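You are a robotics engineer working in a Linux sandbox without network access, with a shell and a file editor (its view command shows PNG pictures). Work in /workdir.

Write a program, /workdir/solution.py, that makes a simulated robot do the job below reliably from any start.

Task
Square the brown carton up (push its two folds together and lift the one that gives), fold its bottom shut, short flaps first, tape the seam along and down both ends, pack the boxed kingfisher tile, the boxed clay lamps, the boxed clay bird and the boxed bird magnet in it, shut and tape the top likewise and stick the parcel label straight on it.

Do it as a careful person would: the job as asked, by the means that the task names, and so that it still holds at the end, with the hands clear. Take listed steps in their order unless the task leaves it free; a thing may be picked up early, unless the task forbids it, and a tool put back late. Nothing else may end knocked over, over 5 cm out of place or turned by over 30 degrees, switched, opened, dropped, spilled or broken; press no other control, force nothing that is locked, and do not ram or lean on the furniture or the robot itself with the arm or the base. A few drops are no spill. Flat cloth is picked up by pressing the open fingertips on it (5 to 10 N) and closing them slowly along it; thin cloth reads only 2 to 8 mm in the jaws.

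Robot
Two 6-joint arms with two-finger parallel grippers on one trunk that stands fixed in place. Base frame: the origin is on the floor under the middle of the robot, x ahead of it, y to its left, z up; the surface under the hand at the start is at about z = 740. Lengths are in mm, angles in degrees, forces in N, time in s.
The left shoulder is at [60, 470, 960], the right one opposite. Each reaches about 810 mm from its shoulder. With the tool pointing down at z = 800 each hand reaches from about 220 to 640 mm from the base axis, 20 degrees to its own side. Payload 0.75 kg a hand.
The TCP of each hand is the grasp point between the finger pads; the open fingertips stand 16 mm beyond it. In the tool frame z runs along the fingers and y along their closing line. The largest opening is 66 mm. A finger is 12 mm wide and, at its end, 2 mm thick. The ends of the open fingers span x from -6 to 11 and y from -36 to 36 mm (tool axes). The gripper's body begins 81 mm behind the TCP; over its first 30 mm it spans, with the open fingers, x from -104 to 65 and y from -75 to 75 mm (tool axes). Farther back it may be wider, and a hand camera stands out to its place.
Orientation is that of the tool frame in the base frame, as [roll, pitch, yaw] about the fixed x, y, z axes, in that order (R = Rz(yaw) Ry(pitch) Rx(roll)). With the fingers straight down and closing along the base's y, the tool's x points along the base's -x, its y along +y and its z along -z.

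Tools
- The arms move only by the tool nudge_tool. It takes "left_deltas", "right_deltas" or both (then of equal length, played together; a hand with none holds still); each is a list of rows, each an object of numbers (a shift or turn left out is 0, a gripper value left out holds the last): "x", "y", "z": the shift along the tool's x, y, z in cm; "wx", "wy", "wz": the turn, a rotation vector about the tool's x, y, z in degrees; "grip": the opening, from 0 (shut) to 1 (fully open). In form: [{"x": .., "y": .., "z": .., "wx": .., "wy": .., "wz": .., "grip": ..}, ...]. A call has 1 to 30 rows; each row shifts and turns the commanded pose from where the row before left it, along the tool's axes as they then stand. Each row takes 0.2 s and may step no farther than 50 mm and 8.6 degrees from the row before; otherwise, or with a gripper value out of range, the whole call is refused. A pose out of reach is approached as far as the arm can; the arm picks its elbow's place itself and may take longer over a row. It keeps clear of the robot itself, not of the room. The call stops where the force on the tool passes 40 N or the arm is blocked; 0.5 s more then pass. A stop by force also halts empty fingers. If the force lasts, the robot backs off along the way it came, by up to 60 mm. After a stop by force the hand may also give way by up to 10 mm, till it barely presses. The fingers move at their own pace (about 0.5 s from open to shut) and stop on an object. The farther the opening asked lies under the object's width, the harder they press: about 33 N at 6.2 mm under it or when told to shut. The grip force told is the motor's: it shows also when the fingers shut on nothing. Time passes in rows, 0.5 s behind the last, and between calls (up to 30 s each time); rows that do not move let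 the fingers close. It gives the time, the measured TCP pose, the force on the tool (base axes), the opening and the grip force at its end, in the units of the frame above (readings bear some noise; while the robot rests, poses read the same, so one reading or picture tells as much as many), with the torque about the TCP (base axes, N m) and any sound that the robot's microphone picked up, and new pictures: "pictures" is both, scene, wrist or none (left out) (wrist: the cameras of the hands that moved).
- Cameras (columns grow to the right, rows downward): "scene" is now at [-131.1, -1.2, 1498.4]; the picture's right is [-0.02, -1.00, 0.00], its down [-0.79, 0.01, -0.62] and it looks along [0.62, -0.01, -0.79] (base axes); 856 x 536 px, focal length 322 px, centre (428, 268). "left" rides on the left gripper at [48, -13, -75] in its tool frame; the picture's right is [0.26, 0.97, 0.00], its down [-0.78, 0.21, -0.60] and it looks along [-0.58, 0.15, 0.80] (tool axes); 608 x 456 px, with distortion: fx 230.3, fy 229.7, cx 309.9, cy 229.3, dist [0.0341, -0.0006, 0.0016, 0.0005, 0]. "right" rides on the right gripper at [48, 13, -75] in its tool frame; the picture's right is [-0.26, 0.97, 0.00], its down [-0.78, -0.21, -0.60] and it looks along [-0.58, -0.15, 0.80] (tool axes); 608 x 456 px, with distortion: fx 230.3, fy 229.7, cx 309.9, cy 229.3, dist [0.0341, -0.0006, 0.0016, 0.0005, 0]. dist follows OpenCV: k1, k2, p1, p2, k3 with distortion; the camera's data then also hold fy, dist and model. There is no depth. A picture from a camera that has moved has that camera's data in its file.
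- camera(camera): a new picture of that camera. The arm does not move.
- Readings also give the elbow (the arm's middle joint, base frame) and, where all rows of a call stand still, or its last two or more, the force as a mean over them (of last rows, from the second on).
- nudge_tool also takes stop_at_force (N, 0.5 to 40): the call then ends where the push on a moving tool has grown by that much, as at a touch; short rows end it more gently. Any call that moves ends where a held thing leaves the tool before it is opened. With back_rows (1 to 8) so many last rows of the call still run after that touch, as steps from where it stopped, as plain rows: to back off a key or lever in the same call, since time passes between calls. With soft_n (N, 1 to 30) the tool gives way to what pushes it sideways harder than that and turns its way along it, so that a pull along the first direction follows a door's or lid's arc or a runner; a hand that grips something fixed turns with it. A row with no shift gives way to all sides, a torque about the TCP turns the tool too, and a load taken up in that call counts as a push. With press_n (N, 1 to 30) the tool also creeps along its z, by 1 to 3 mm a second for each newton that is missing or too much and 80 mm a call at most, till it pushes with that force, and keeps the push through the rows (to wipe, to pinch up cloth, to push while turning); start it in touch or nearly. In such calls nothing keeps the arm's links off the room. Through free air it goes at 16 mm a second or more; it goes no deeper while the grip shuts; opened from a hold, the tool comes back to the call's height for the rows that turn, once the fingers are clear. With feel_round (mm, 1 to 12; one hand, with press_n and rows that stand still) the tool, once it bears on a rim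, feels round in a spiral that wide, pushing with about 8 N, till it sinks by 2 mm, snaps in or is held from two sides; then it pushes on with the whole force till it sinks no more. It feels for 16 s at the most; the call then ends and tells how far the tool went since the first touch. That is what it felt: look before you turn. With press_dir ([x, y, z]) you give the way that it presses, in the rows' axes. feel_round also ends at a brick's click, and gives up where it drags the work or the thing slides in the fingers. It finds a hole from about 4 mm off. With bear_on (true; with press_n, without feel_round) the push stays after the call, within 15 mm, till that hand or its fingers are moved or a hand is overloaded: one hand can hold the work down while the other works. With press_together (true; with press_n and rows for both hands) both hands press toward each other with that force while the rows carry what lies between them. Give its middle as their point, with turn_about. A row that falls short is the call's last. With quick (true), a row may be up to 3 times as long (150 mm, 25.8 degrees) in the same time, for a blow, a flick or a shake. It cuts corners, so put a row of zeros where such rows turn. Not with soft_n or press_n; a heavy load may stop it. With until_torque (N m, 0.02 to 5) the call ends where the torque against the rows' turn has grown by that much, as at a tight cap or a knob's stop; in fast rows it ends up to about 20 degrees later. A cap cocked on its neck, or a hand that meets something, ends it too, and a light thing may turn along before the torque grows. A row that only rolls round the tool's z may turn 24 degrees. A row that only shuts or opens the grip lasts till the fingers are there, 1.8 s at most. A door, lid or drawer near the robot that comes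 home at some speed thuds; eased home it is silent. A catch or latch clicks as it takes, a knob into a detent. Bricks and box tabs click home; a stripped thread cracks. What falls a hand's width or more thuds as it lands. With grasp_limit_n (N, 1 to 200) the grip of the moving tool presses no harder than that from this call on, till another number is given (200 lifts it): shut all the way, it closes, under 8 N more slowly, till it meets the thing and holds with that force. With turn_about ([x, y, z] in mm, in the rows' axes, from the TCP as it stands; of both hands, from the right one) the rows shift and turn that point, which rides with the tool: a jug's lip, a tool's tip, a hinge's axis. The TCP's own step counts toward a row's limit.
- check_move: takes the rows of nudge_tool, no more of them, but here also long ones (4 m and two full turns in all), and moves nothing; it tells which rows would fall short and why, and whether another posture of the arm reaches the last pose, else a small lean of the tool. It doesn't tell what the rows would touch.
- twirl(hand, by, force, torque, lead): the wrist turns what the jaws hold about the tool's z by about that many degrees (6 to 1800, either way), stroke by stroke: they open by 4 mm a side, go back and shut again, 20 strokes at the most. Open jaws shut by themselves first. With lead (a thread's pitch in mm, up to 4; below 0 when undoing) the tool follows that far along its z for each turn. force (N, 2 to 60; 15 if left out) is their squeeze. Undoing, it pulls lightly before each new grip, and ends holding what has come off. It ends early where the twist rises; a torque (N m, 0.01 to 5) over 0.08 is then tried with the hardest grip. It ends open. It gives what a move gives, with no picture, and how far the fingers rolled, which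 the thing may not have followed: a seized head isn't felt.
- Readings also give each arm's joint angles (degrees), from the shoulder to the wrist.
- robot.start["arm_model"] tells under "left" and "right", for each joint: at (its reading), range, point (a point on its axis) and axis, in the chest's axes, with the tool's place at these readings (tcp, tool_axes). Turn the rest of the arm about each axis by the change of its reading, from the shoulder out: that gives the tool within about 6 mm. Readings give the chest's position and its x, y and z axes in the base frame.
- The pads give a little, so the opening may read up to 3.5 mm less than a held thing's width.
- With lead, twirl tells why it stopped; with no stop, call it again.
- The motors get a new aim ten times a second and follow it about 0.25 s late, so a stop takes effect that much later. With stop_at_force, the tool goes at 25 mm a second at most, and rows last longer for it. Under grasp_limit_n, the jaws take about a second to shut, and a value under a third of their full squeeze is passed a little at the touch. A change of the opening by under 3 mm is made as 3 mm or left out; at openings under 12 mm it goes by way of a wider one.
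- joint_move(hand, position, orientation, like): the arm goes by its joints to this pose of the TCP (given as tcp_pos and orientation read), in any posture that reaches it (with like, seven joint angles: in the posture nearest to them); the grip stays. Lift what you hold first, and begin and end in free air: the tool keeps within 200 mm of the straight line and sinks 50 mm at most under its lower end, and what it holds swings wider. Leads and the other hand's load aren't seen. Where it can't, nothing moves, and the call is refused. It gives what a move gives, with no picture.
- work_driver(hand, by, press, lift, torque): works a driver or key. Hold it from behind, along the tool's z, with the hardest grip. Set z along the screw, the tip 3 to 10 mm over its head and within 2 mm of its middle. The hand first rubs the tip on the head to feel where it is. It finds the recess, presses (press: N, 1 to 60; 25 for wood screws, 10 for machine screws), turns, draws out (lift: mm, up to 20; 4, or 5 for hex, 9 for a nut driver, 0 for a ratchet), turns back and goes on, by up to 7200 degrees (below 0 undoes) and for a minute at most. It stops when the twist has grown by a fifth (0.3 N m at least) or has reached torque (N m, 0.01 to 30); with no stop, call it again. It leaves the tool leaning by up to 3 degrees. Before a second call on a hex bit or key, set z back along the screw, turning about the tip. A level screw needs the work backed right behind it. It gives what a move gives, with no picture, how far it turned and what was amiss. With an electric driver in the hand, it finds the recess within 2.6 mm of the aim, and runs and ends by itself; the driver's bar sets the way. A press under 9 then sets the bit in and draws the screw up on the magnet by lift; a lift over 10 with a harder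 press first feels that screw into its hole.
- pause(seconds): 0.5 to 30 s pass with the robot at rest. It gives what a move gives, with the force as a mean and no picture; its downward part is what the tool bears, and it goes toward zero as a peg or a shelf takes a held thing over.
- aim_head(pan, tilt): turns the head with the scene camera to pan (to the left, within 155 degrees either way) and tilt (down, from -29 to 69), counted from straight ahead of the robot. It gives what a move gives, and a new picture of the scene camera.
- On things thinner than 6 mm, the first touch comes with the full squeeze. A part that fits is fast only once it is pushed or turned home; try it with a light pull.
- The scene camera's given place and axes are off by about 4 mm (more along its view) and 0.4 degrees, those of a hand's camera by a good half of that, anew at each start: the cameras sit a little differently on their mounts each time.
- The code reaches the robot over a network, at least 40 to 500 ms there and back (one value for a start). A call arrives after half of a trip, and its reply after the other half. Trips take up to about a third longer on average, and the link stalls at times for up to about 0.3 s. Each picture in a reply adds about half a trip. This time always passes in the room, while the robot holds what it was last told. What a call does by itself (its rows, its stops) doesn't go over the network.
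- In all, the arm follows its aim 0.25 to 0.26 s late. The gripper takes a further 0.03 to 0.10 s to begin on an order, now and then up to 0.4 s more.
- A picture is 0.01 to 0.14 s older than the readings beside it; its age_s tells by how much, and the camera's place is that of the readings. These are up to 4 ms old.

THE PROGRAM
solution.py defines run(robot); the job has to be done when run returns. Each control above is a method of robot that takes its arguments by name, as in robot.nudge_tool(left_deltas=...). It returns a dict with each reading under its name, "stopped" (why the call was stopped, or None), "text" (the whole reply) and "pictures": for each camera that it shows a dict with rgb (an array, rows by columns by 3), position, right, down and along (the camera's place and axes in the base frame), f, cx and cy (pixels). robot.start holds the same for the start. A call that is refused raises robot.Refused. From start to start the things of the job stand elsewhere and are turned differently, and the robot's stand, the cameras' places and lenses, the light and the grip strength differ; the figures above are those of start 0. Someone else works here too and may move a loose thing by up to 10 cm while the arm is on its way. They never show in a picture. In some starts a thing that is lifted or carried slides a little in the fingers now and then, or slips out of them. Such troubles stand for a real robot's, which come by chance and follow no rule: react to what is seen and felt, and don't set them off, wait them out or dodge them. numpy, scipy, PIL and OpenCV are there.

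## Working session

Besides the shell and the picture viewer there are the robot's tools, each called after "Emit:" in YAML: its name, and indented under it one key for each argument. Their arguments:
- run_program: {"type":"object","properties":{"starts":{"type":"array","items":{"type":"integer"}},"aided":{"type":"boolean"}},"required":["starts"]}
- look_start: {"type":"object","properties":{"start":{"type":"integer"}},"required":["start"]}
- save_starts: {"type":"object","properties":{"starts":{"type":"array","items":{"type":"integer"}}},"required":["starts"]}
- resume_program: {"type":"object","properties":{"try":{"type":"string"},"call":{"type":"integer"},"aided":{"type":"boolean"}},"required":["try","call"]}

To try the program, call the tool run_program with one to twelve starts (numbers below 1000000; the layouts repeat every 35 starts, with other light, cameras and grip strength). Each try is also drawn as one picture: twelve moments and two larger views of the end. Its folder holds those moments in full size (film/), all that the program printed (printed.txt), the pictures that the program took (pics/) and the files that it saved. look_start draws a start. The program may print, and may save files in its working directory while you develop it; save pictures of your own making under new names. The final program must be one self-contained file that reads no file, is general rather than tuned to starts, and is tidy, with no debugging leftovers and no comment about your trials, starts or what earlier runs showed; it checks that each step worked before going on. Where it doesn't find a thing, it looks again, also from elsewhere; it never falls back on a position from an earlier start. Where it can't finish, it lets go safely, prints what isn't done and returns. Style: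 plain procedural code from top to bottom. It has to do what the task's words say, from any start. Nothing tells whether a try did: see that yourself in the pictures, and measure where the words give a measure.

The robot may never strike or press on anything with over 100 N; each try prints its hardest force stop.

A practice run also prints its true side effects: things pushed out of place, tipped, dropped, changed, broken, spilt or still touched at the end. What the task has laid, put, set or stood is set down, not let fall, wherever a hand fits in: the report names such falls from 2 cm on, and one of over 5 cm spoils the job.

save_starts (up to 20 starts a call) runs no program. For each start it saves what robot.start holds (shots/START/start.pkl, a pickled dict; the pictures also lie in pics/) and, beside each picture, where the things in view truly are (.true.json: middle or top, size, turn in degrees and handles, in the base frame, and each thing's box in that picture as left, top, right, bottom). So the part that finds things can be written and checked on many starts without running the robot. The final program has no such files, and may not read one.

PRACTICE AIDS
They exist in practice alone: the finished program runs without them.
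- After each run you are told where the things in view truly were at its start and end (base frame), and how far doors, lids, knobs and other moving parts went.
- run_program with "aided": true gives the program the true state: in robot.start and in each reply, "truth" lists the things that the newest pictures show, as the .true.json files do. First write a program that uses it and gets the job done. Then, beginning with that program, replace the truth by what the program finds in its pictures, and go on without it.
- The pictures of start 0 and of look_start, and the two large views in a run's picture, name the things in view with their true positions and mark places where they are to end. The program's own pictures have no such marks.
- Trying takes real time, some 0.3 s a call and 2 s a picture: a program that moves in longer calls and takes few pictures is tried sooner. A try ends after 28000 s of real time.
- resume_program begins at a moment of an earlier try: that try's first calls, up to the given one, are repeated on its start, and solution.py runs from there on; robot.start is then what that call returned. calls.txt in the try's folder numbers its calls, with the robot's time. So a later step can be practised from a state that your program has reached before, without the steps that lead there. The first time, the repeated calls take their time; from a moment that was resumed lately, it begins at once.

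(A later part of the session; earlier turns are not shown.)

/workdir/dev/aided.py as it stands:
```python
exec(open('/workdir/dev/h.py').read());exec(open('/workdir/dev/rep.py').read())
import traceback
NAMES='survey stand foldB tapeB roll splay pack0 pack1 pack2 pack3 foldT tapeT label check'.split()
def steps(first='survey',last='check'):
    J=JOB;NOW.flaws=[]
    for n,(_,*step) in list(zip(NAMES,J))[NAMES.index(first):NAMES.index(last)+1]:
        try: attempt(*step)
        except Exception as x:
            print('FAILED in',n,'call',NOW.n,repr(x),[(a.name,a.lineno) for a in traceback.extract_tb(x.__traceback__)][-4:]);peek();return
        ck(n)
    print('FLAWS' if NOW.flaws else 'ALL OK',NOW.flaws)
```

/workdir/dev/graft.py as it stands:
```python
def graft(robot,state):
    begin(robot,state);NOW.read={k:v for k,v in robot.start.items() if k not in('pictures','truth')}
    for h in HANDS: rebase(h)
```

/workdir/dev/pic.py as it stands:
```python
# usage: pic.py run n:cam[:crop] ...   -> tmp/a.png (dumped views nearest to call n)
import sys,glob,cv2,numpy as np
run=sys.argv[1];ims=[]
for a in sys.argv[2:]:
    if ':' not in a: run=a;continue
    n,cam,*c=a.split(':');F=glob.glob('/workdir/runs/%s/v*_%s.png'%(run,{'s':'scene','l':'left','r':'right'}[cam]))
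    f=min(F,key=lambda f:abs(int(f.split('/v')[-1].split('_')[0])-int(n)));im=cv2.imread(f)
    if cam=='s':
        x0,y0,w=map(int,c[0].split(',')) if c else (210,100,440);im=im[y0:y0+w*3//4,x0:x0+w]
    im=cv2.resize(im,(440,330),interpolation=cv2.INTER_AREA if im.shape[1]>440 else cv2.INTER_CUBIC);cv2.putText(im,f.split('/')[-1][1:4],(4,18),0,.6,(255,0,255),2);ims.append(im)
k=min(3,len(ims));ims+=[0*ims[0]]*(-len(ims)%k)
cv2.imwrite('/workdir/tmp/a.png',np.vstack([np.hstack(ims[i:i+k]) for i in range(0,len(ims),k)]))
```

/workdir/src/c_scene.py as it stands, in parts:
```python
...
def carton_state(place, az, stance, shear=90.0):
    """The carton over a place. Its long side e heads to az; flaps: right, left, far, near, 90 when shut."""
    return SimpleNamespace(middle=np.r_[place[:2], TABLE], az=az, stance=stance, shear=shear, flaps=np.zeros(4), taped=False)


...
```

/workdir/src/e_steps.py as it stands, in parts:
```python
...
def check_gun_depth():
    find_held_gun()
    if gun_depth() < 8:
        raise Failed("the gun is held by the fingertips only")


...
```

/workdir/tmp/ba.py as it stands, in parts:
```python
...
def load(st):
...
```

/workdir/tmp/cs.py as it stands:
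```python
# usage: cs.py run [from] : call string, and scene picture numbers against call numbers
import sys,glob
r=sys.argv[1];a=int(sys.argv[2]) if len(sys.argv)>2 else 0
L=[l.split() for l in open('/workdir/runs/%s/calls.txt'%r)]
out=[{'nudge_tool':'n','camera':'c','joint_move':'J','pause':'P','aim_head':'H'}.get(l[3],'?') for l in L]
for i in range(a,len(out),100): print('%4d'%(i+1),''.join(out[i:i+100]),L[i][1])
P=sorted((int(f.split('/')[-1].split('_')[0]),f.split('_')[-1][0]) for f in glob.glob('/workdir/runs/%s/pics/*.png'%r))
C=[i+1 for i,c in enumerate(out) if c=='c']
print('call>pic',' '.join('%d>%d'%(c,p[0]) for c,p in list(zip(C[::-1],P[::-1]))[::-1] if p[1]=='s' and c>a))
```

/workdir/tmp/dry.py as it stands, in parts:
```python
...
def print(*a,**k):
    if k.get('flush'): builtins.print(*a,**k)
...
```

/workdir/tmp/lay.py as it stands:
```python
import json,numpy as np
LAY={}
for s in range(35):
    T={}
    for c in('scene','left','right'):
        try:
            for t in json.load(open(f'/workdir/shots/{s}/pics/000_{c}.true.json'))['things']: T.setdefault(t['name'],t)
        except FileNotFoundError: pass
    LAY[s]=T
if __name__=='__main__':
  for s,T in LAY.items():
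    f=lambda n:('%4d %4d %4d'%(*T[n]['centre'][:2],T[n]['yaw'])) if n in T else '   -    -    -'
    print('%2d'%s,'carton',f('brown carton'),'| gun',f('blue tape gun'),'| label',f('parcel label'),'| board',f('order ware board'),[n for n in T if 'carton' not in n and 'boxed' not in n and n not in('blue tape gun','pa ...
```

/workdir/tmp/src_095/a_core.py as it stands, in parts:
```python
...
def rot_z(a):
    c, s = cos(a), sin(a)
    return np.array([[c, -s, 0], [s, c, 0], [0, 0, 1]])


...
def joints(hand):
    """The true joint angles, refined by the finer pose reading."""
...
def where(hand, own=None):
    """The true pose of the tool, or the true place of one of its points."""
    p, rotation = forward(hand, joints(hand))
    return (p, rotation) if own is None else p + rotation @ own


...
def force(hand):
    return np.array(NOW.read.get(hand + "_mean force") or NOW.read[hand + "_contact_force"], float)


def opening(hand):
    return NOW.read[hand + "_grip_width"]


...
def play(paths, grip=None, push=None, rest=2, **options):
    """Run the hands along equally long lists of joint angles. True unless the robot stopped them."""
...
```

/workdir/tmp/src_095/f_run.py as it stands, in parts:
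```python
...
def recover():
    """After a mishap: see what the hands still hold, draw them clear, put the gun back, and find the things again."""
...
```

Emit:
resume_program:
  try: "095_start1024"
  call: 1
  aided: true

```text
start 1024: the program ran to its end; ended at 113 s after 74 calls; force stops 0; side effects: none; picture: runs/104_start1024/film.png
truly, at the start (base frame, mm): brown carton middle [420.0, 110.0, 742.0], turned -90.0 degrees; boxed kingfisher tile middle [267.0, 318.0, 765.0], turned 59.0 degrees; brown carton inside top [375.0, 110.0, 818.0], turned -90.0 degrees; boxed clay lamps middle [367.0, 330.0, 767.0], turned 96.0 degrees; boxed clay bird middle [391.0, 446.0, 770.0], turned -4.0 degrees; boxed bird magnet middle [548.0, 424.0, 763.0], turned 48.0 degrees; parcel label middle [400.0, -380.0, 827.0], turned -105.0 degrees; brown carton back bottom flap middle [331.0, -40.0, 751.0], turned to 0.0 degrees (shut 90.0, open 0.0); brown carton back wall middle [420.0, -40.0, 751.0], turned to 178.0 degrees (shut 90.0, open 0.0); brown carton front bottom flap middle [331.0, 110.0, 742.0], turned to 0.0 degrees (shut 90.0, open 0.0); brown carton left bottom flap middle [335.0, 140.0, 748.0], turned to 0.0 degrees (shut 90.0, open 0.0); brown carton left wall middle [420.0, 140.0, 748.0], turned to 2.0 degrees (shut 90.0, open 0.0); brown carton back top flap middle [509.0, -40.0, 751.0], turned to 0.0 degrees (shut 90.0, open 0.0); brown carton front top flap middle [509.0, 110.0, 742.0], turned to 0.0 degrees (shut 90.0, open 0.0); brown carton left top flap middle [505.0, 140.0, 748.0], turned to 0.0 degrees (shut 90.0, open 0.0); blue tape gun middle [427.0, -250.0, 781.0], turned -15.0 degrees
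truly, at the end (base frame, mm): brown carton middle [420.0, 110.0, 742.0], turned -90.0 degrees; boxed kingfisher tile middle [267.0, 318.0, 765.0], turned 59.0 degrees; brown carton inside top [375.0, 110.0, 818.0], turned -90.0 degrees; boxed clay lamps middle [367.0, 330.0, 767.0], turned 96.0 degrees; boxed clay bird middle [391.0, 446.0, 770.0], turned -4.0 degrees; boxed bird magnet middle [548.0, 424.0, 763.0], turned 48.0 degrees; parcel label middle [400.0, -380.0, 827.0], turned -105.0 degrees; blue tape gun middle [424.0, -251.0, 781.0], turned -14.0 degrees; packing ware board middle [411.0, -315.0, 746.0], turned -105.0 degrees; label feeder middle [425.0, -386.0, 789.0], turned -105.0 degrees; brown carton right bottom flap middle [335.0, -70.0, 744.0], turned to -0.0 degrees (shut 90.0, open 0.0); brown carton back bottom flap middle [331.0, -40.0, 751.0], turned to 0.0 degrees (shut 90.0, open 0.0); brown carton back wall middle [420.0, -40.0, 751.0], turned to 178.0 degrees (shut 90.0, open 0.0); order ware board middle [409.0, 374.0, 746.0], turned -89.0 degrees; brown carton right top flap middle [505.0, -70.0, 744.0], turned to -0.0 degrees (shut 90.0, open 0.0); brown carton back top flap middle [509.0, -40.0, 751.0], turned to 0.0 degrees (shut 90.0, open 0.0)
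truly, parts that move: brown carton back bottom flap turns from 90 (shut) to 0 (open) degrees: 0 at the start, 0 to 0 on the way, 0 at the end; brown carton back wall turns from 90 (shut) to 0 (open) degrees: 178 at the start, 178 to 178 on the way, 178 at the end; brown carton front bottom flap turns from 90 (shut) to 0 (open) degrees: 0 at the start, 0 to 0 on the way, 0 at the end; brown carton left bottom flap turns from 90 (shut) to 0 (open) degrees: 0 at the start, 0 to 0 on the way, 0 at the end; brown carton left wall turns from 90 (shut) to 0 (open) degrees: 2 at the start, 2 to 2 on the way, 2 at the end; brown carton back top flap turns from 90 (shut) to 0 (open) degrees: 0 at the start, 0 to 0 on the way, 0 at the end; brown carton front top flap turns from 90 (shut) to 0 (open) degrees: 0 at the start, 0 to 0 on the way, 0 at the end; brown carton left top flap turns from 90 (shut) to 0 (open) degrees: 0 at the start, 0 to 0 on the way, 0 at the end
survey:28 ALL OK []
 28 calib px 0.27 n 434 [array([-0.8,  0.1,  0.1,  2. ,  1. , -2. ]), array([ 0.8,  0.5, -0.3, -2.3,  1.5, -1.1])]
 28 find_all sleeve sh2 w 0.72 (0.47) at [414 109] -90 moved [-36   9] 0 carton err [-5.6 -0.8] 0.4 tilt 0
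 28 find_all   w 0.80 (0.60) at [ 421 -249] -14 moved [ 7 -9] -14 pe gun err [-6.   0.6] 1.4 tilt 0
 28 find_all   w 0.79 (0.57) at [ 395 -380] -15 moved [-19 -10] -15  label err [-4.5 -0.2] -0.0 tilt 0
 28 find_all   w 0.76 (0.60) at [263 317] 59 moved [-151  -82] 59 r tile err [-3.6 -0.5] 0.2 tilt 0
 28 find_all   w 0.76 (0.57) at [362 329] 96 moved [-52 -70] 96  lamps err [-4.9 -0.6] 0.2 tilt 0
 28 find_all   w 0.59 (0.48) at [385 444] -4 moved [-29  45] -4 y bird err [-5.5 -1.6] 0.1 tilt 0
 28 find_all   w 0.58 (0.42) at [542 422] -132 moved [128  23] -132 magnet err [-5.4 -1.9] 0.2 tilt 0
 28 == CK survey t 33.0
 34 find_gun   w 0.69 (0.47) at [ 420 -249] -14 moved [-1  0] 0 pe gun err [-7.   0.6] 1.4 tilt 0
 41 held gun w 0.73 pitch 51.3 true 51.2 grip [-40.1 -20.   -6.7] g 21.8
 49 held gun w 0.55 pitch 51.8 true 51.5 grip [-40.  -17.8  -6.2] g 21.8
 55 held gun w 0.68 pitch -6.5 true -6.8 grip [-36.8 -16.9   1.7] g 21.9
 59 held gun w 0.62 pitch -6.5 true -6.8 grip [-35.9 -16.9   0.6] g 21.9
 70 held gun w 0.69 pitch 50.2 true 50.6 grip [-50.3 -20.5  -7.3] g 21.8
```

```bash
cd /workdir; cat > solution.py <<'E'
exec(open('/workdir/dev/aided.py').read());exec(open('/workdir/dev/graft.py').read())
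def run(robot):
    graft(robot,('104_start1024',46));NOW.n=1000
    NOW.box=carton_state([388,-23],-42,'upright');NOW.box.flaps[:]=90;NOW.packed,NOW.goods=NOW.goods,{}
    try: check_gun_depth()
    except Failed as x:
        print(x);play({hand: [joints(hand)] for hand in HANDS}, push={hand: 0 * Z for hand in HANDS});recover();print('recovered',NOW.n,NOW.T['blue tape gun']['centre'])
    steps('tapeT');print(''.join(l for l in open('log.txt') if 'gun' in l or 'flaps' in l or 'tape' in l or 'label on' in l))
E
```

```text
(no output)
```

Emit:
resume_program:
  try: "095_start1024"
  call: 523
  aided: true

```text
start 1024: the program ran to its end; ended at 1235 s after 262 calls; force stops 0; side effects: none; picture: runs/105_start1024/film.png
truly, at the start (base frame, mm): brown carton middle [420.0, 110.0, 742.0], turned -90.0 degrees; boxed kingfisher tile middle [267.0, 318.0, 765.0], turned 59.0 degrees; brown carton inside top [375.0, 110.0, 818.0], turned -90.0 degrees; boxed clay lamps middle [367.0, 330.0, 767.0], turned 96.0 degrees; boxed clay bird middle [391.0, 446.0, 770.0], turned -4.0 degrees; boxed bird magnet middle [548.0, 424.0, 763.0], turned 48.0 degrees; parcel label middle [400.0, -380.0, 827.0], turned -105.0 degrees; brown carton back bottom flap middle [331.0, -40.0, 751.0], turned to 0.0 degrees (shut 90.0, open 0.0); brown carton back wall middle [420.0, -40.0, 751.0], turned to 178.0 degrees (shut 90.0, open 0.0); brown carton front bottom flap middle [331.0, 110.0, 742.0], turned to 0.0 degrees (shut 90.0, open 0.0); brown carton left bottom flap middle [335.0, 140.0, 748.0], turned to 0.0 degrees (shut 90.0, open 0.0); brown carton left wall middle [420.0, 140.0, 748.0], turned to 2.0 degrees (shut 90.0, open 0.0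); brown carton back top flap middle [509.0, -40.0, 751.0], turned to 0.0 degrees (shut 90.0, open 0.0); brown carton front top flap middle [509.0, 110.0, 742.0], turned to 0.0 degrees (shut 90.0, open 0.0); brown carton left top flap middle [505.0, 140.0, 748.0], turned to 0.0 degrees (shut 90.0, open 0.0); blue tape gun middle [427.0, -250.0, 781.0], turned -15.0 degrees
truly, at the end (base frame, mm): brown carton middle [436.0, 16.0, 792.0], turned -91.0 degrees; parcel label middle [323.0, 20.0, 845.0], turned 2.0 degrees; blue tape gun middle [430.0, -249.0, 781.0], turned -14.0 degrees; label feeder middle [430.0, -387.0, 789.0], turned -105.0 degrees; brown carton right top flap middle [358.0, -52.0, 839.0], turned to 89.9 degrees (shut 90.0, open 0.0); brown carton left top flap middle [360.0, 85.0, 839.0], turned to 90.0 degrees (shut 90.0, open 0.0); brown carton right wall middle [358.0, -90.0, 792.0], turned to 89.6 degrees (shut 90.0, open 0.0); order ware board middle [409.0, 374.0, 746.0], turned -89.0 degrees; packing ware board middle [414.0, -315.0, 746.0], turned -104.0 degrees; brown carton left wall middle [360.0, 124.0, 792.0], turned to 89.6 degrees (shut 90.0, open 0.0); brown carton back top flap middle [320.0, 17.0, 843.0], turned to 90.2 degrees (shut 90.0, open 0.0); brown carton front top flap middle [397.0, 17.0, 843.0], turned to 90.3 degrees (shut 90.0, open 0.0); brown carton back wall middle [282.0, 17.0, 792.0], turned to 90.4 degrees (shut 90.0, open 0.0)
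truly, parts that move: brown carton back bottom flap turns from 90 (shut) to 0 (open) degrees: 0 at the start, 0 to 0 on the way, 0 at the end; brown carton back wall turns from 90 (shut) to 0 (open) degrees: 178 at the start, 90.3 to 178 on the way, 90.4 at the end; brown carton front bottom flap turns from 90 (shut) to 0 (open) degrees: 0 at the start, 0 to 90 on the way, 90 at the end; brown carton left bottom flap turns from 90 (shut) to 0 (open) degrees: 0 at the start, 0 to 0 on the way, 0 at the end; brown carton left wall turns from 90 (shut) to 0 (open) degrees: 2 at the start, 2 to 89.7 on the way, 89.6 at the end; brown carton back top flap turns from 90 (shut) to 0 (open) degrees: 0 at the start, 0 to 90.3 on the way, 90.2 at the end; brown carton front top flap turns from 90 (shut) to 0 (open) degrees: 0 at the start, 0 to 90.3 on the way, 90.3 at the end; brown carton left top flap turns from 90 (shut) to 0 (open) degrees: 0 at the start, 0 to 90.1 on the way, 90 at the end
the gun is held by the fingertips only
recovered 1032 [423.0, -249.0, 781.0]
tapeT:1173 
1203 MISHAP the label is not in the hand [('stick_label', 933)]
label:1256 check:1262 ALL OK []
1003 held gun w 0.71 pitch 42.2 true 42.5 grip [-38.1 -17.2  24.4] g 21.8
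1012 held gun w 0.69 pitch 38.7 true 39.1 grip [-36.9 -17.4  25.1] g 21.7
1023 held gun w 0.71 pitch 67.3 true 67.1 grip [-41.5 -20.2  21. ] g 21.9
1032    flaps [90.  90.  49.5 51. ] bT=50 fT=50 lT=89 lW=90 rB=90 rT=87
1062 find_gun   w 0.71 (0.48) at [ 415 -248] -13 moved [-4  1] 0 pe gun err [-7.5  0.6] 0.7 tilt 0
1069 held gun w 0.63 pitch 50.5 true 49.6 grip [-41.1 -20.3  -8.1] g 21.8
1077 held gun w 0.57 pitch 50.1 true 50.6 grip [-40.8 -16.6  -8.9] g 21.8
1083 held gun w 0.62 pitch -5.2 true -5.1 grip [-35.9 -16.9  -1.3] g 21.9
1087 held gun w 0.55 pitch -4.0 true -3.5 grip [-40.8 -18.3  -0.7] g 21.9
1100 held gun w 0.56 pitch -3.7 true -2.4 grip [-42.4 -19.3   0.1] g 22.5
1109 held gun w 0.56 pitch -3.5 true -2.9 grip [-43.4 -18.1  -2. ] g 21.9
1115 held gun w 0.69 pitch -2.1 true -3.1 grip [-44.5 -15.7   1. ] g 21.9
1133 held gun w 0.65 pitch -0.0 true 0.2 grip [-45.5 -16.7  -2.1] g 22.1
1144 held gun w 0.64 pitch 50.9 true 51.2 grip [-58.6 -19.1  -5.1] g 21.7
1173 tape [100. 100. 100.]
1173 == CK tapeT t 1104.2
1262 label on top w 0.90 [ -3.3 -36.    0. ] 2.320335473262645
```

```bash
cd /workdir; grep "label" runs/105_start1024/log.txt | cut -c1-170; python tmp/cs.py 105_start1024 696 | head -1;  python - <<'E'
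exec(open('/workdir/dev/h.py').read())
f=open('runs/105_start1024/states.pkl','rb');seen=set()
try:
    while True:
        n,d,A=pickle.load(f)
        if (1180<n<1196 or 1222<n<1238) and n not in seen:
            seen.add(n);NOW.__dict__.update(d);ARM.update(A)
            if ARM['right'].holds or np.linalg.norm(where('right',TIP)-NOW.label.middle)<60: print(n,(where('right',TIP)-NOW.label.middle)@rot_z(NOW.label.az),force('right'),opening('right'),NOW.pinch)
except EOFError: pass
E
python dev/pic.py 105_start1024 1183:r 1200:r 1203:s 1222:r 1238:r 1240:s
```

```text
1177 find_label   w 0.72 (0.51) at [ 394 -380] -15 moved [-1  0] 0  label err [-5.5 -0.8] 0.4 tilt 0
1203 held label w 0.14 twist 13.6 aside -11.2 err (array([-84.3, 395.2, 120.9]), -105.0, 0) box az -90.0
1203 MISHAP the label is not in the hand
1217 find_label   w 0.66 (0.44) at [ 390 -378] -15 moved [-4  2] 0  label err [-4.5 -1.2] 0.4 tilt 0
1235 held label w 0.58 twist 2.8 aside 10.0 err (array([-0.3, -2.5, -2.3]), -1.0, 43) box az -90.0
1256 == CK label t 1227.0
1262 label on top w 0.90 [ -3.3 -36.    0. ] 2.320335473262645
 697 nnccnnnnnnnnnnnnnnnnnnnJncccccnnnnnJncccnnccnnnnnnnnnnnJncccccnnnnnnnnnnnnnnnnnnnnnnJnccc 1110.4
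1181 [-38.7   1.2   1. ] [ 2.9  1.8 -2.4] 37.8 (52, -1)
1182 [-38.7  -1.6  -0. ] [-1.9 -1.3  0.6] 37.8 (52, -1)
1183 [-36.9  -0.   -0.4] [-2.8 -2.1  0.9] 37.8 (52, -1)
1184 [-36.7   1.7  -0.2] [-5.5 -0.9  5.7] 9.6 (52, -1)
1185 [-40.4   1.4   7.8] [7.1 0.3 3.8] 4.6 (52, -1)
1186 [-43.6   1.8   5.9] [1.7 0.7 1.1] 10.6 (52, -1)
1187 [-49.8   0.3   3.2] [ 1.9  0.7 -1.2] 10.6 (52, -1)
1188 [-50.3   0.5   3.1] [-3.2  1.2  2.6] 4.7 (52, -1)
1189 [-52.9   0.4   8.6] [6.  0.1 0.2] 3.0 (52, -1)
1190 [-55.1   1.2   7.8] [ 2.5  1.3 -0.9] 10.0 (52, -1)
1191 [-59.5   1.4   6.3] [ 2.6  1.4 -1.7] 10.0 (52, -1)
1192 [-60.   -0.4   6.1] [ 1.8  2.2 -1.8] 0.0 (52, -1)
1193 [-64.7   0.5   8.6] [ 2.5  1.7 -2.8] 0.0 (52, -1)
1194 [-132.8    0.4   31.8] [ 1.9  2.4 -2.2] 0.0 (52, -1)
1195 [-138.3    0.   169.7] [ 1.1  0.4 -2.5] 0.0 (52, -1)
1223 [-37.9   0.8   0. ] [-1.6 -2.6  0.7] 37.6 (52, -1)
1224 [-38.7   3.9   0. ] [-6.7 -0.3  5.1] 9.9 (52, -1)
1225 [-40.4   3.4  11.9] [6.  0.6 4.3] 2.3 (52, -1)
1226 [-132.6    0.3   31.6] [ 2.4  2.9 -2.1] 0.1 (52, -1)
1227 [-138.2   -1.3  171.4] [ 0.7  0.8 -2.1] 0.1 (52, -1)
1228 [-67.5 281.7 187.8] [-2.1 -2.6  0.2] 0.1 (52, -1)
1229 [-150.1  325.   204.7] [-1.4 -1.3 -0.1] 0.1 (52, -1)
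1230 [-163.4  354.7  132.1] [-2.8 -2.2  0.1] 0.1 (52, -1)
1231 [-163.4  354.7  132.1] [-2.1 -2.4  1.2] 0.1 (52, -1)
1232 [-163.4  354.7  132.1] [-2.1 -2.4  1.2] 0.1 (52, -1)
1233 [-163.4  354.7  132.1] [-2.1 -2.4  1.2] 0.1 (52, -1)
1234 [-163.4  354.7  132.1] [-2.1 -2.4  1.2] 0.1 (52, -1)
1235 [-163.4  354.7  132.1] [-2.1 -2.4  1.2] 0.1 (52, -1)
1236 [-172.3  352.1  131.3] [-2.5 -2.1  0.6] 0.1 (52, -1)
1237 [-172.4  348.3  130.9] [ 2.6  3.9 -2.5] 0.1 (52, -1)
```

View /workdir/tmp/a.png

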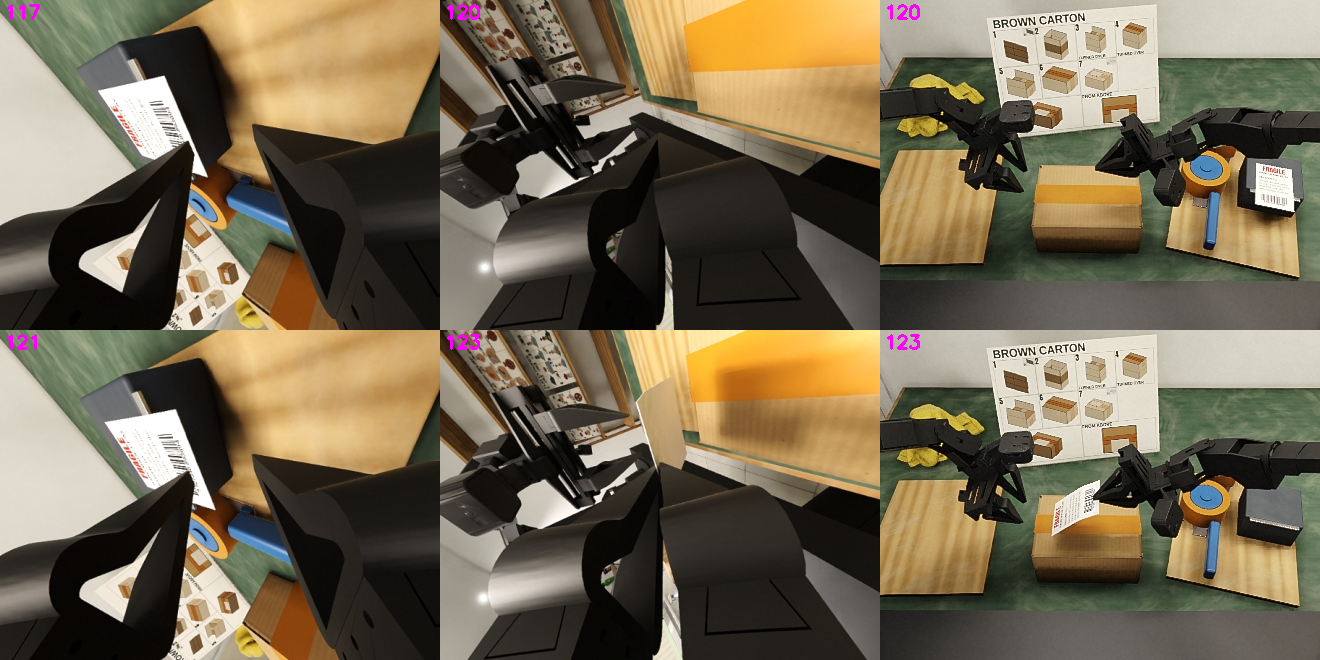

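```bash
cd /workdir && ls src && wc -l src/*.py && grep -n "def take_label" -A75 src/*.py | head -150
```

```text
a_core.py
b_camera.py
c_scene.py
d1_match.py
d2_find.py
e_steps.py
f_run.py
   491 src/a_core.py
   162 src/b_camera.py
   150 src/c_scene.py
   139 src/d1_match.py
   373 src/d2_find.py
   948 src/e_steps.py
   109 src/f_run.py
  2372 total
src/e_steps.py:866:def take_label():
src/e_steps.py-867-    """Pinch the end that the feeder holds out and draw the label off."""
src/e_steps.py-868-    def pose(option, back, up):
src/e_steps.py-869-        along = rot_z(NOW.label.az) @ X
src/e_steps.py-870-        return at(NOW.label.middle - along * (38 + back) + Z * up, tool(along * cos(option[0]) - Z * sin(option[0]), y=option[1] * Z))
src/e_steps.py-871-
src/e_steps.py-872-    def route(option):
src/e_steps.py-873-        return [pose(option, *place) for place in ((45, 35), (45, 0), (0, 0), (95, 32))]
src/e_steps.py-874-
src/e_steps.py-875-    def hover():
src/e_steps.py-876-        poses, first, NOW.pinch = roomiest("right", [(pitch, side) for pitch in (30, 38, 45, 52, 60, 24) for side in (-1, 1)], route, 14)
src/e_steps.py-877-        travel(right=first, grip={"right": 8 + 38 * sin(NOW.pinch[0])})
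src/e_steps.py-878-        go(right=poses[1])
src/e_steps.py-879-        ARM["right"].taken = first, poses[2]
src/e_steps.py-880-
src/e_steps.py-881-    ARM["right"].push_at = TIP
src/e_steps.py-882-    close_in(hover, find_label)
src/e_steps.py-883-    poses = route(NOW.pinch)
src/e_steps.py-884-    go(right=poses[1])
src/e_steps.py-885-    settle("right")
src/e_steps.py-886-    go(right=poses[2], speed=40)
src/e_steps.py-887-    settle("right")
src/e_steps.py-888-    jaws(20, right=0)
src/e_steps.py-889-    ARM["right"].holds = "label"
src/e_steps.py-890-    for back in (8, 18, 28):
src/e_steps.py-891-        go(right=pose(NOW.pinch, back, back / 3), speed=45)
src/e_steps.py-892-        if opening("right") < 2.5:
src/e_steps.py-893-            break
src/e_steps.py-894-        jaws(right=opening("right") + 6)  # they have caught the feeder's lip too
src/e_steps.py-895-        go(right=pose(NOW.pinch, back + 4, back / 3), speed=45)
src/e_steps.py-896-        jaws(20, right=0)
src/e_steps.py-897-    go(right=poses[3], speed=45)
src/e_steps.py-898-    swing(right=np.clip(nearest("right", pose(NOW.pinch, 100, 170), ARM["right"].q), JOINT_LOW + 5, JOINT_HIGH - 5))
src/e_steps.py-899-
src/e_steps.py-900-
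src/e_steps.py-901-def stick_label():
src/e_steps.py-902-    """Lay the label lengthwise on the near half of the top, far end first, and press it on."""
src/e_steps.py-903-    def place():
src/e_steps.py-904-        top, e, m = lid()
src/e_steps.py-905-        return top - m * 32, e
src/e_steps.py-906-
src/e_steps.py-907-    def laying(pitch, twist=0, aside=0):
src/e_steps.py-908-        middle, e = place()
src/e_steps.py-909-        e = rot_z(twist) @ e
src/e_steps.py-910-        middle, rotation = middle - cross(Z, e) * aside, tool(-e * cos(pitch) - Z * sin(pitch), y=NOW.pinch[1] * Z)
src/e_steps.py-911-        arc = [(pitch + 12, 45)] + [(a, 0) for a in np.linspace(pitch + 12, 0, 4)]
src/e_steps.py-912-        poses = [at(middle - e * (57 - 99 * cos(a)) + Z * (max(99 * sin(a) + 3, 3 + 14 * sin(pitch)) + up), rotation) for a, up in arc]
src/e_steps.py-913-        return poses + [at(middle + e * back + Z * up, rotation) for back, up in ((52, 6), (85, 6), (130, 60))]
src/e_steps.py-914-
src/e_steps.py-915-    def dab(along, up):
src/e_steps.py-916-        middle, e = place()
src/e_steps.py-917-        return at(middle - e * along + Z * up, leaning(-e, 30))
src/e_steps.py-918-
src/e_steps.py-919-    def press(along):
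src/e_steps.py-920-        go(left=[dab(along, 14)], push={"left": 0 * Z}, speed=80, rest=0)
src/e_steps.py-921-        go(left=dab(along, 0), push={"left": -Z * 7}, speed=30, rest=4)
src/e_steps.py-922-
src/e_steps.py-923-    def release():
src/e_steps.py-924-        go(left=shifted("left", Z * 14), push={"left": 0 * Z}, speed=60, rest=0)
src/e_steps.py-925-
src/e_steps.py-926-    def hover():
src/e_steps.py-927-        _, first, pitch = roomiest("right", (30, 38, 45), laying, 10)
src/e_steps.py-928-        travel(room("left", [dab(110, 90), dab(43, 0)])[1], first, grip={"left": 46})
src/e_steps.py-929-        return pitch
src/e_steps.py-930-
src/e_steps.py-931-    ARM["left"].push_at = TIP
src/e_steps.py-932-    pitch = close_in(hover, lambda: find_carton(movable=["left"]), 10)
src/e_steps.py-933-    poses = laying(pitch, *find_held_label())
src/e_steps.py-934-    go(right=poses[0])
src/e_steps.py-935-    settle("right")
src/e_steps.py-936-    go(right=poses[1:5], speed=45)
src/e_steps.py-937-    press(43)
src/e_steps.py-938-    release()
src/e_steps.py-939-    press(12)
src/e_steps.py-940-    jaws(right=8)
src/e_steps.py-941-    ARM["right"].holds = None
```

```bash
cd /workdir && cat tmp/alldry.sh && cat tmp/dry.py
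```

```text
python3 tmp/dry.py $(seq 0 2 34) > tmp/d0.txt & python3 tmp/dry.py $(seq 1 2 34) > tmp/d1.txt; wait; cat tmp/d0.txt tmp/d1.txt | sed 's/\[[- 0-9.]*\]//2g' | sort -n  | cut -c1-170
# dry run with an ideal fake robot: checks reach of every step on all layouts
import sys;sys.path.insert(0,'/workdir/tmp')
from lay import LAY
import glob
for f in sorted(glob.glob('/workdir/src/*.py')): exec(compile(open(f).read(),f,'exec'))
import traceback,time
np.set_printoptions(precision=0,suppress=True,linewidth=200)
import os;LIM=int(os.environ.get("LIM",7));W={'left':66,'right':66};LOW={};GM=[0];STEP=['']
def call(name,**k): return {'stopped':None,'text':''}
def joints(h): return ARM[h].q
def opening(h): return W[h]
def force(h): return sleeve()[1]*30*MIRROR[h]*(STEP[0]=='open')
import builtins
def print(*a,**k):
    if k.get('flush'): builtins.print(*a,**k)
def play(paths,grip=None,push=None,**k):
    global LP
    if STEP[0][:4]=='tape': LP=loose_points()
    for h,p in paths.items():
        for q in p:
            v=min(margin(q),abs(q[4]),headroom(h,q),hand_clearance(forward(h,q),0,LP)+4 if STEP[0][:4] in('roll','tape','stan','spla') and not(h=='right' and NOW.gun.middle[1]-40<forward(h,q)[0][1]<NOW.gun.middle[1]+20 and forward(h,q)[0][2]<900) else 99);key=STEP[0]+':'+h[0]
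            if STEP[0][:4]=='tape': GM[0]=max(GM[0],load2(h,q))
            if v<LOW.get(key,(99,))[0]: LOW[key]=(v,q)
        ARM[h].q=p[-1]
    W.update(grip or {});return True
def anchor(h,q): ARM[h].q=q;ARM[h].adrift=False
def jaws(limit=200,**w):
    for h,v in w.items(): W[h]=v or {'stand':3,'tape':22,'labe':0}.get(STEP[0][:5] if STEP[0]=='stand' else STEP[0][:4],0) or (GOODS[list(GOODS)[int(STEP[0][4])]].size[1]-1 if STEP[0][:4]=='pack' else 0)
for n in('find_flat','find_sleeve','find_carton','find_gun','find_label','find_held_label','find_stood'): globals()[n]=lambda *a,**k:0
find_good=check_packed=lambda n:0
find_held_good=lambda n,g:(list(g),0)
find_flaps=lambda *a:0
def log(*a):
    if a[0][:5]=='table' and a[1]: msg.append('crowded')
    if a[0]=='leans' and os.environ.get('LEANS'): msg.append(' '.join(a[1:]))
    if a[0]=='drag': msg.append(a[1])
    if a[0]=='take' and int(a[2].split()[1])<2: msg.append(a[1][-4:]+a[2])
def find_held_gun(t=0): pivot_gun_to(3 if gun_pitch()<30 else 49)
watch_taping=lambda:0
TP=[0]
def taped_parts(): TP[0]+=1;return (TP[0]%2==0 or not os.environ.get('TURN'),True,True)
def load2(hand,q):
    p, rotation, elbow, wrist, axes = links(hand, q);arm=ARM[hand];t=lambda pt,f:cross(pt-SHOULDER[hand],f)@axes[1]/1000
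    return t((SHOULDER[hand] + elbow) / 2, -7.85 * Z)+t((elbow + wrist) / 2, -7.85 * Z)+t(wrist + 90 * rotation[:, 2], -8.8 * Z)+(t(p + rotation @ arm.load_at, -arm.load * Z) if arm.load else 0)
find_packed=find_held_good=lambda n:0
find_held_label=lambda:(0,0)
def _open():
    global where
    w=where
    def fake(h,own=None):
        if own is None: return w(h)
        p=w(h,own);p[2]=max(p[2],TABLE+(0.8 if h=='right' else 3));return p
    where=fake
    try: open_carton()
    finally: where=w
STEPS=[('open',_open),('stand',lambda:stand_carton(True)),('foldB',fold_flaps),('tapeB',lambda:tape_seam(roll_place())),('roll',turn_over),('splay',open_top)]+[('pack%d'%i,(lambda n:lambda:pack(n))(n)) for i,n in enumerate(GOODS)]+[
 ('foldT',fold_flaps),('tapeT',lambda:tape_seam(work_place())),('label',label_parcel)]
for s in map(int,sys.argv[1:]):
    T=LAY[s];LOW.clear();GM[0]=0;t0=time.time()
    if 'brown carton' not in T: continue
    for h in HANDS: ARM[h]=SimpleNamespace(q=SURVEY[-1].copy(),adrift=False,holds=None,push=np.zeros(3),load=0,push_at=TIP,offset=np.zeros(6))
    t=T['brown carton'];NOW.box=carton_state(t['centre'],t['yaw'],'sleeve',2);NOW.origin=NOW.box.middle[:2].copy();NOW.edge_height,NOW.gun_place,NOW.packed=None,None,{}
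    t=T['parcel label'];NOW.label=SimpleNamespace(middle=np.array(t['centre']),az=t['yaw']+90);NOW.board=NOW.label.middle+rot_z(NOW.label.az)@Y*201,rot_z(NOW.label.az);NOW.gun=SimpleNamespace(middle=NOW.label.middle+rot_z(t['yaw']+90)@[0,133,-46],az=t['yaw']+90)
    NOW.goods={n:good_state(n,np.r_[T['boxed '+n]['centre'][:2],BOARD],T['boxed '+n]['yaw']) for n in GOODS};msg=[]
    NOW.flaws=[]
    for n,f in STEPS:
        STEP[0]=n;LP=loose_points()
        try: f()
        except Failed as x:
            tb=[a for a in traceback.extract_tb(x.__traceback__) if 'e_steps' in a.filename][-1];msg.append('FAIL %s %s:%s'%(n,tb.name,[a.name for a in traceback.extract_tb(x.__traceback__)][-4:]))
            for h in HANDS: ARM[h].q=SURVEY[-1].copy()
            if n=='stand': NOW.box=carton_state(work_place(),-90,'bottom up')
            if n[:4]=='roll': NOW.box=carton_state(work_place(),-90,'upright')
            for h in HANDS: ARM[h].holds=None
    print(s,NOW.origin,'G%.1f'%GM[0],msg,' '.join('%s=%.0f%s'%(k,v[0],v[1]) for k,v in LOW.items() if v[0]<LIM),flush=True)
```

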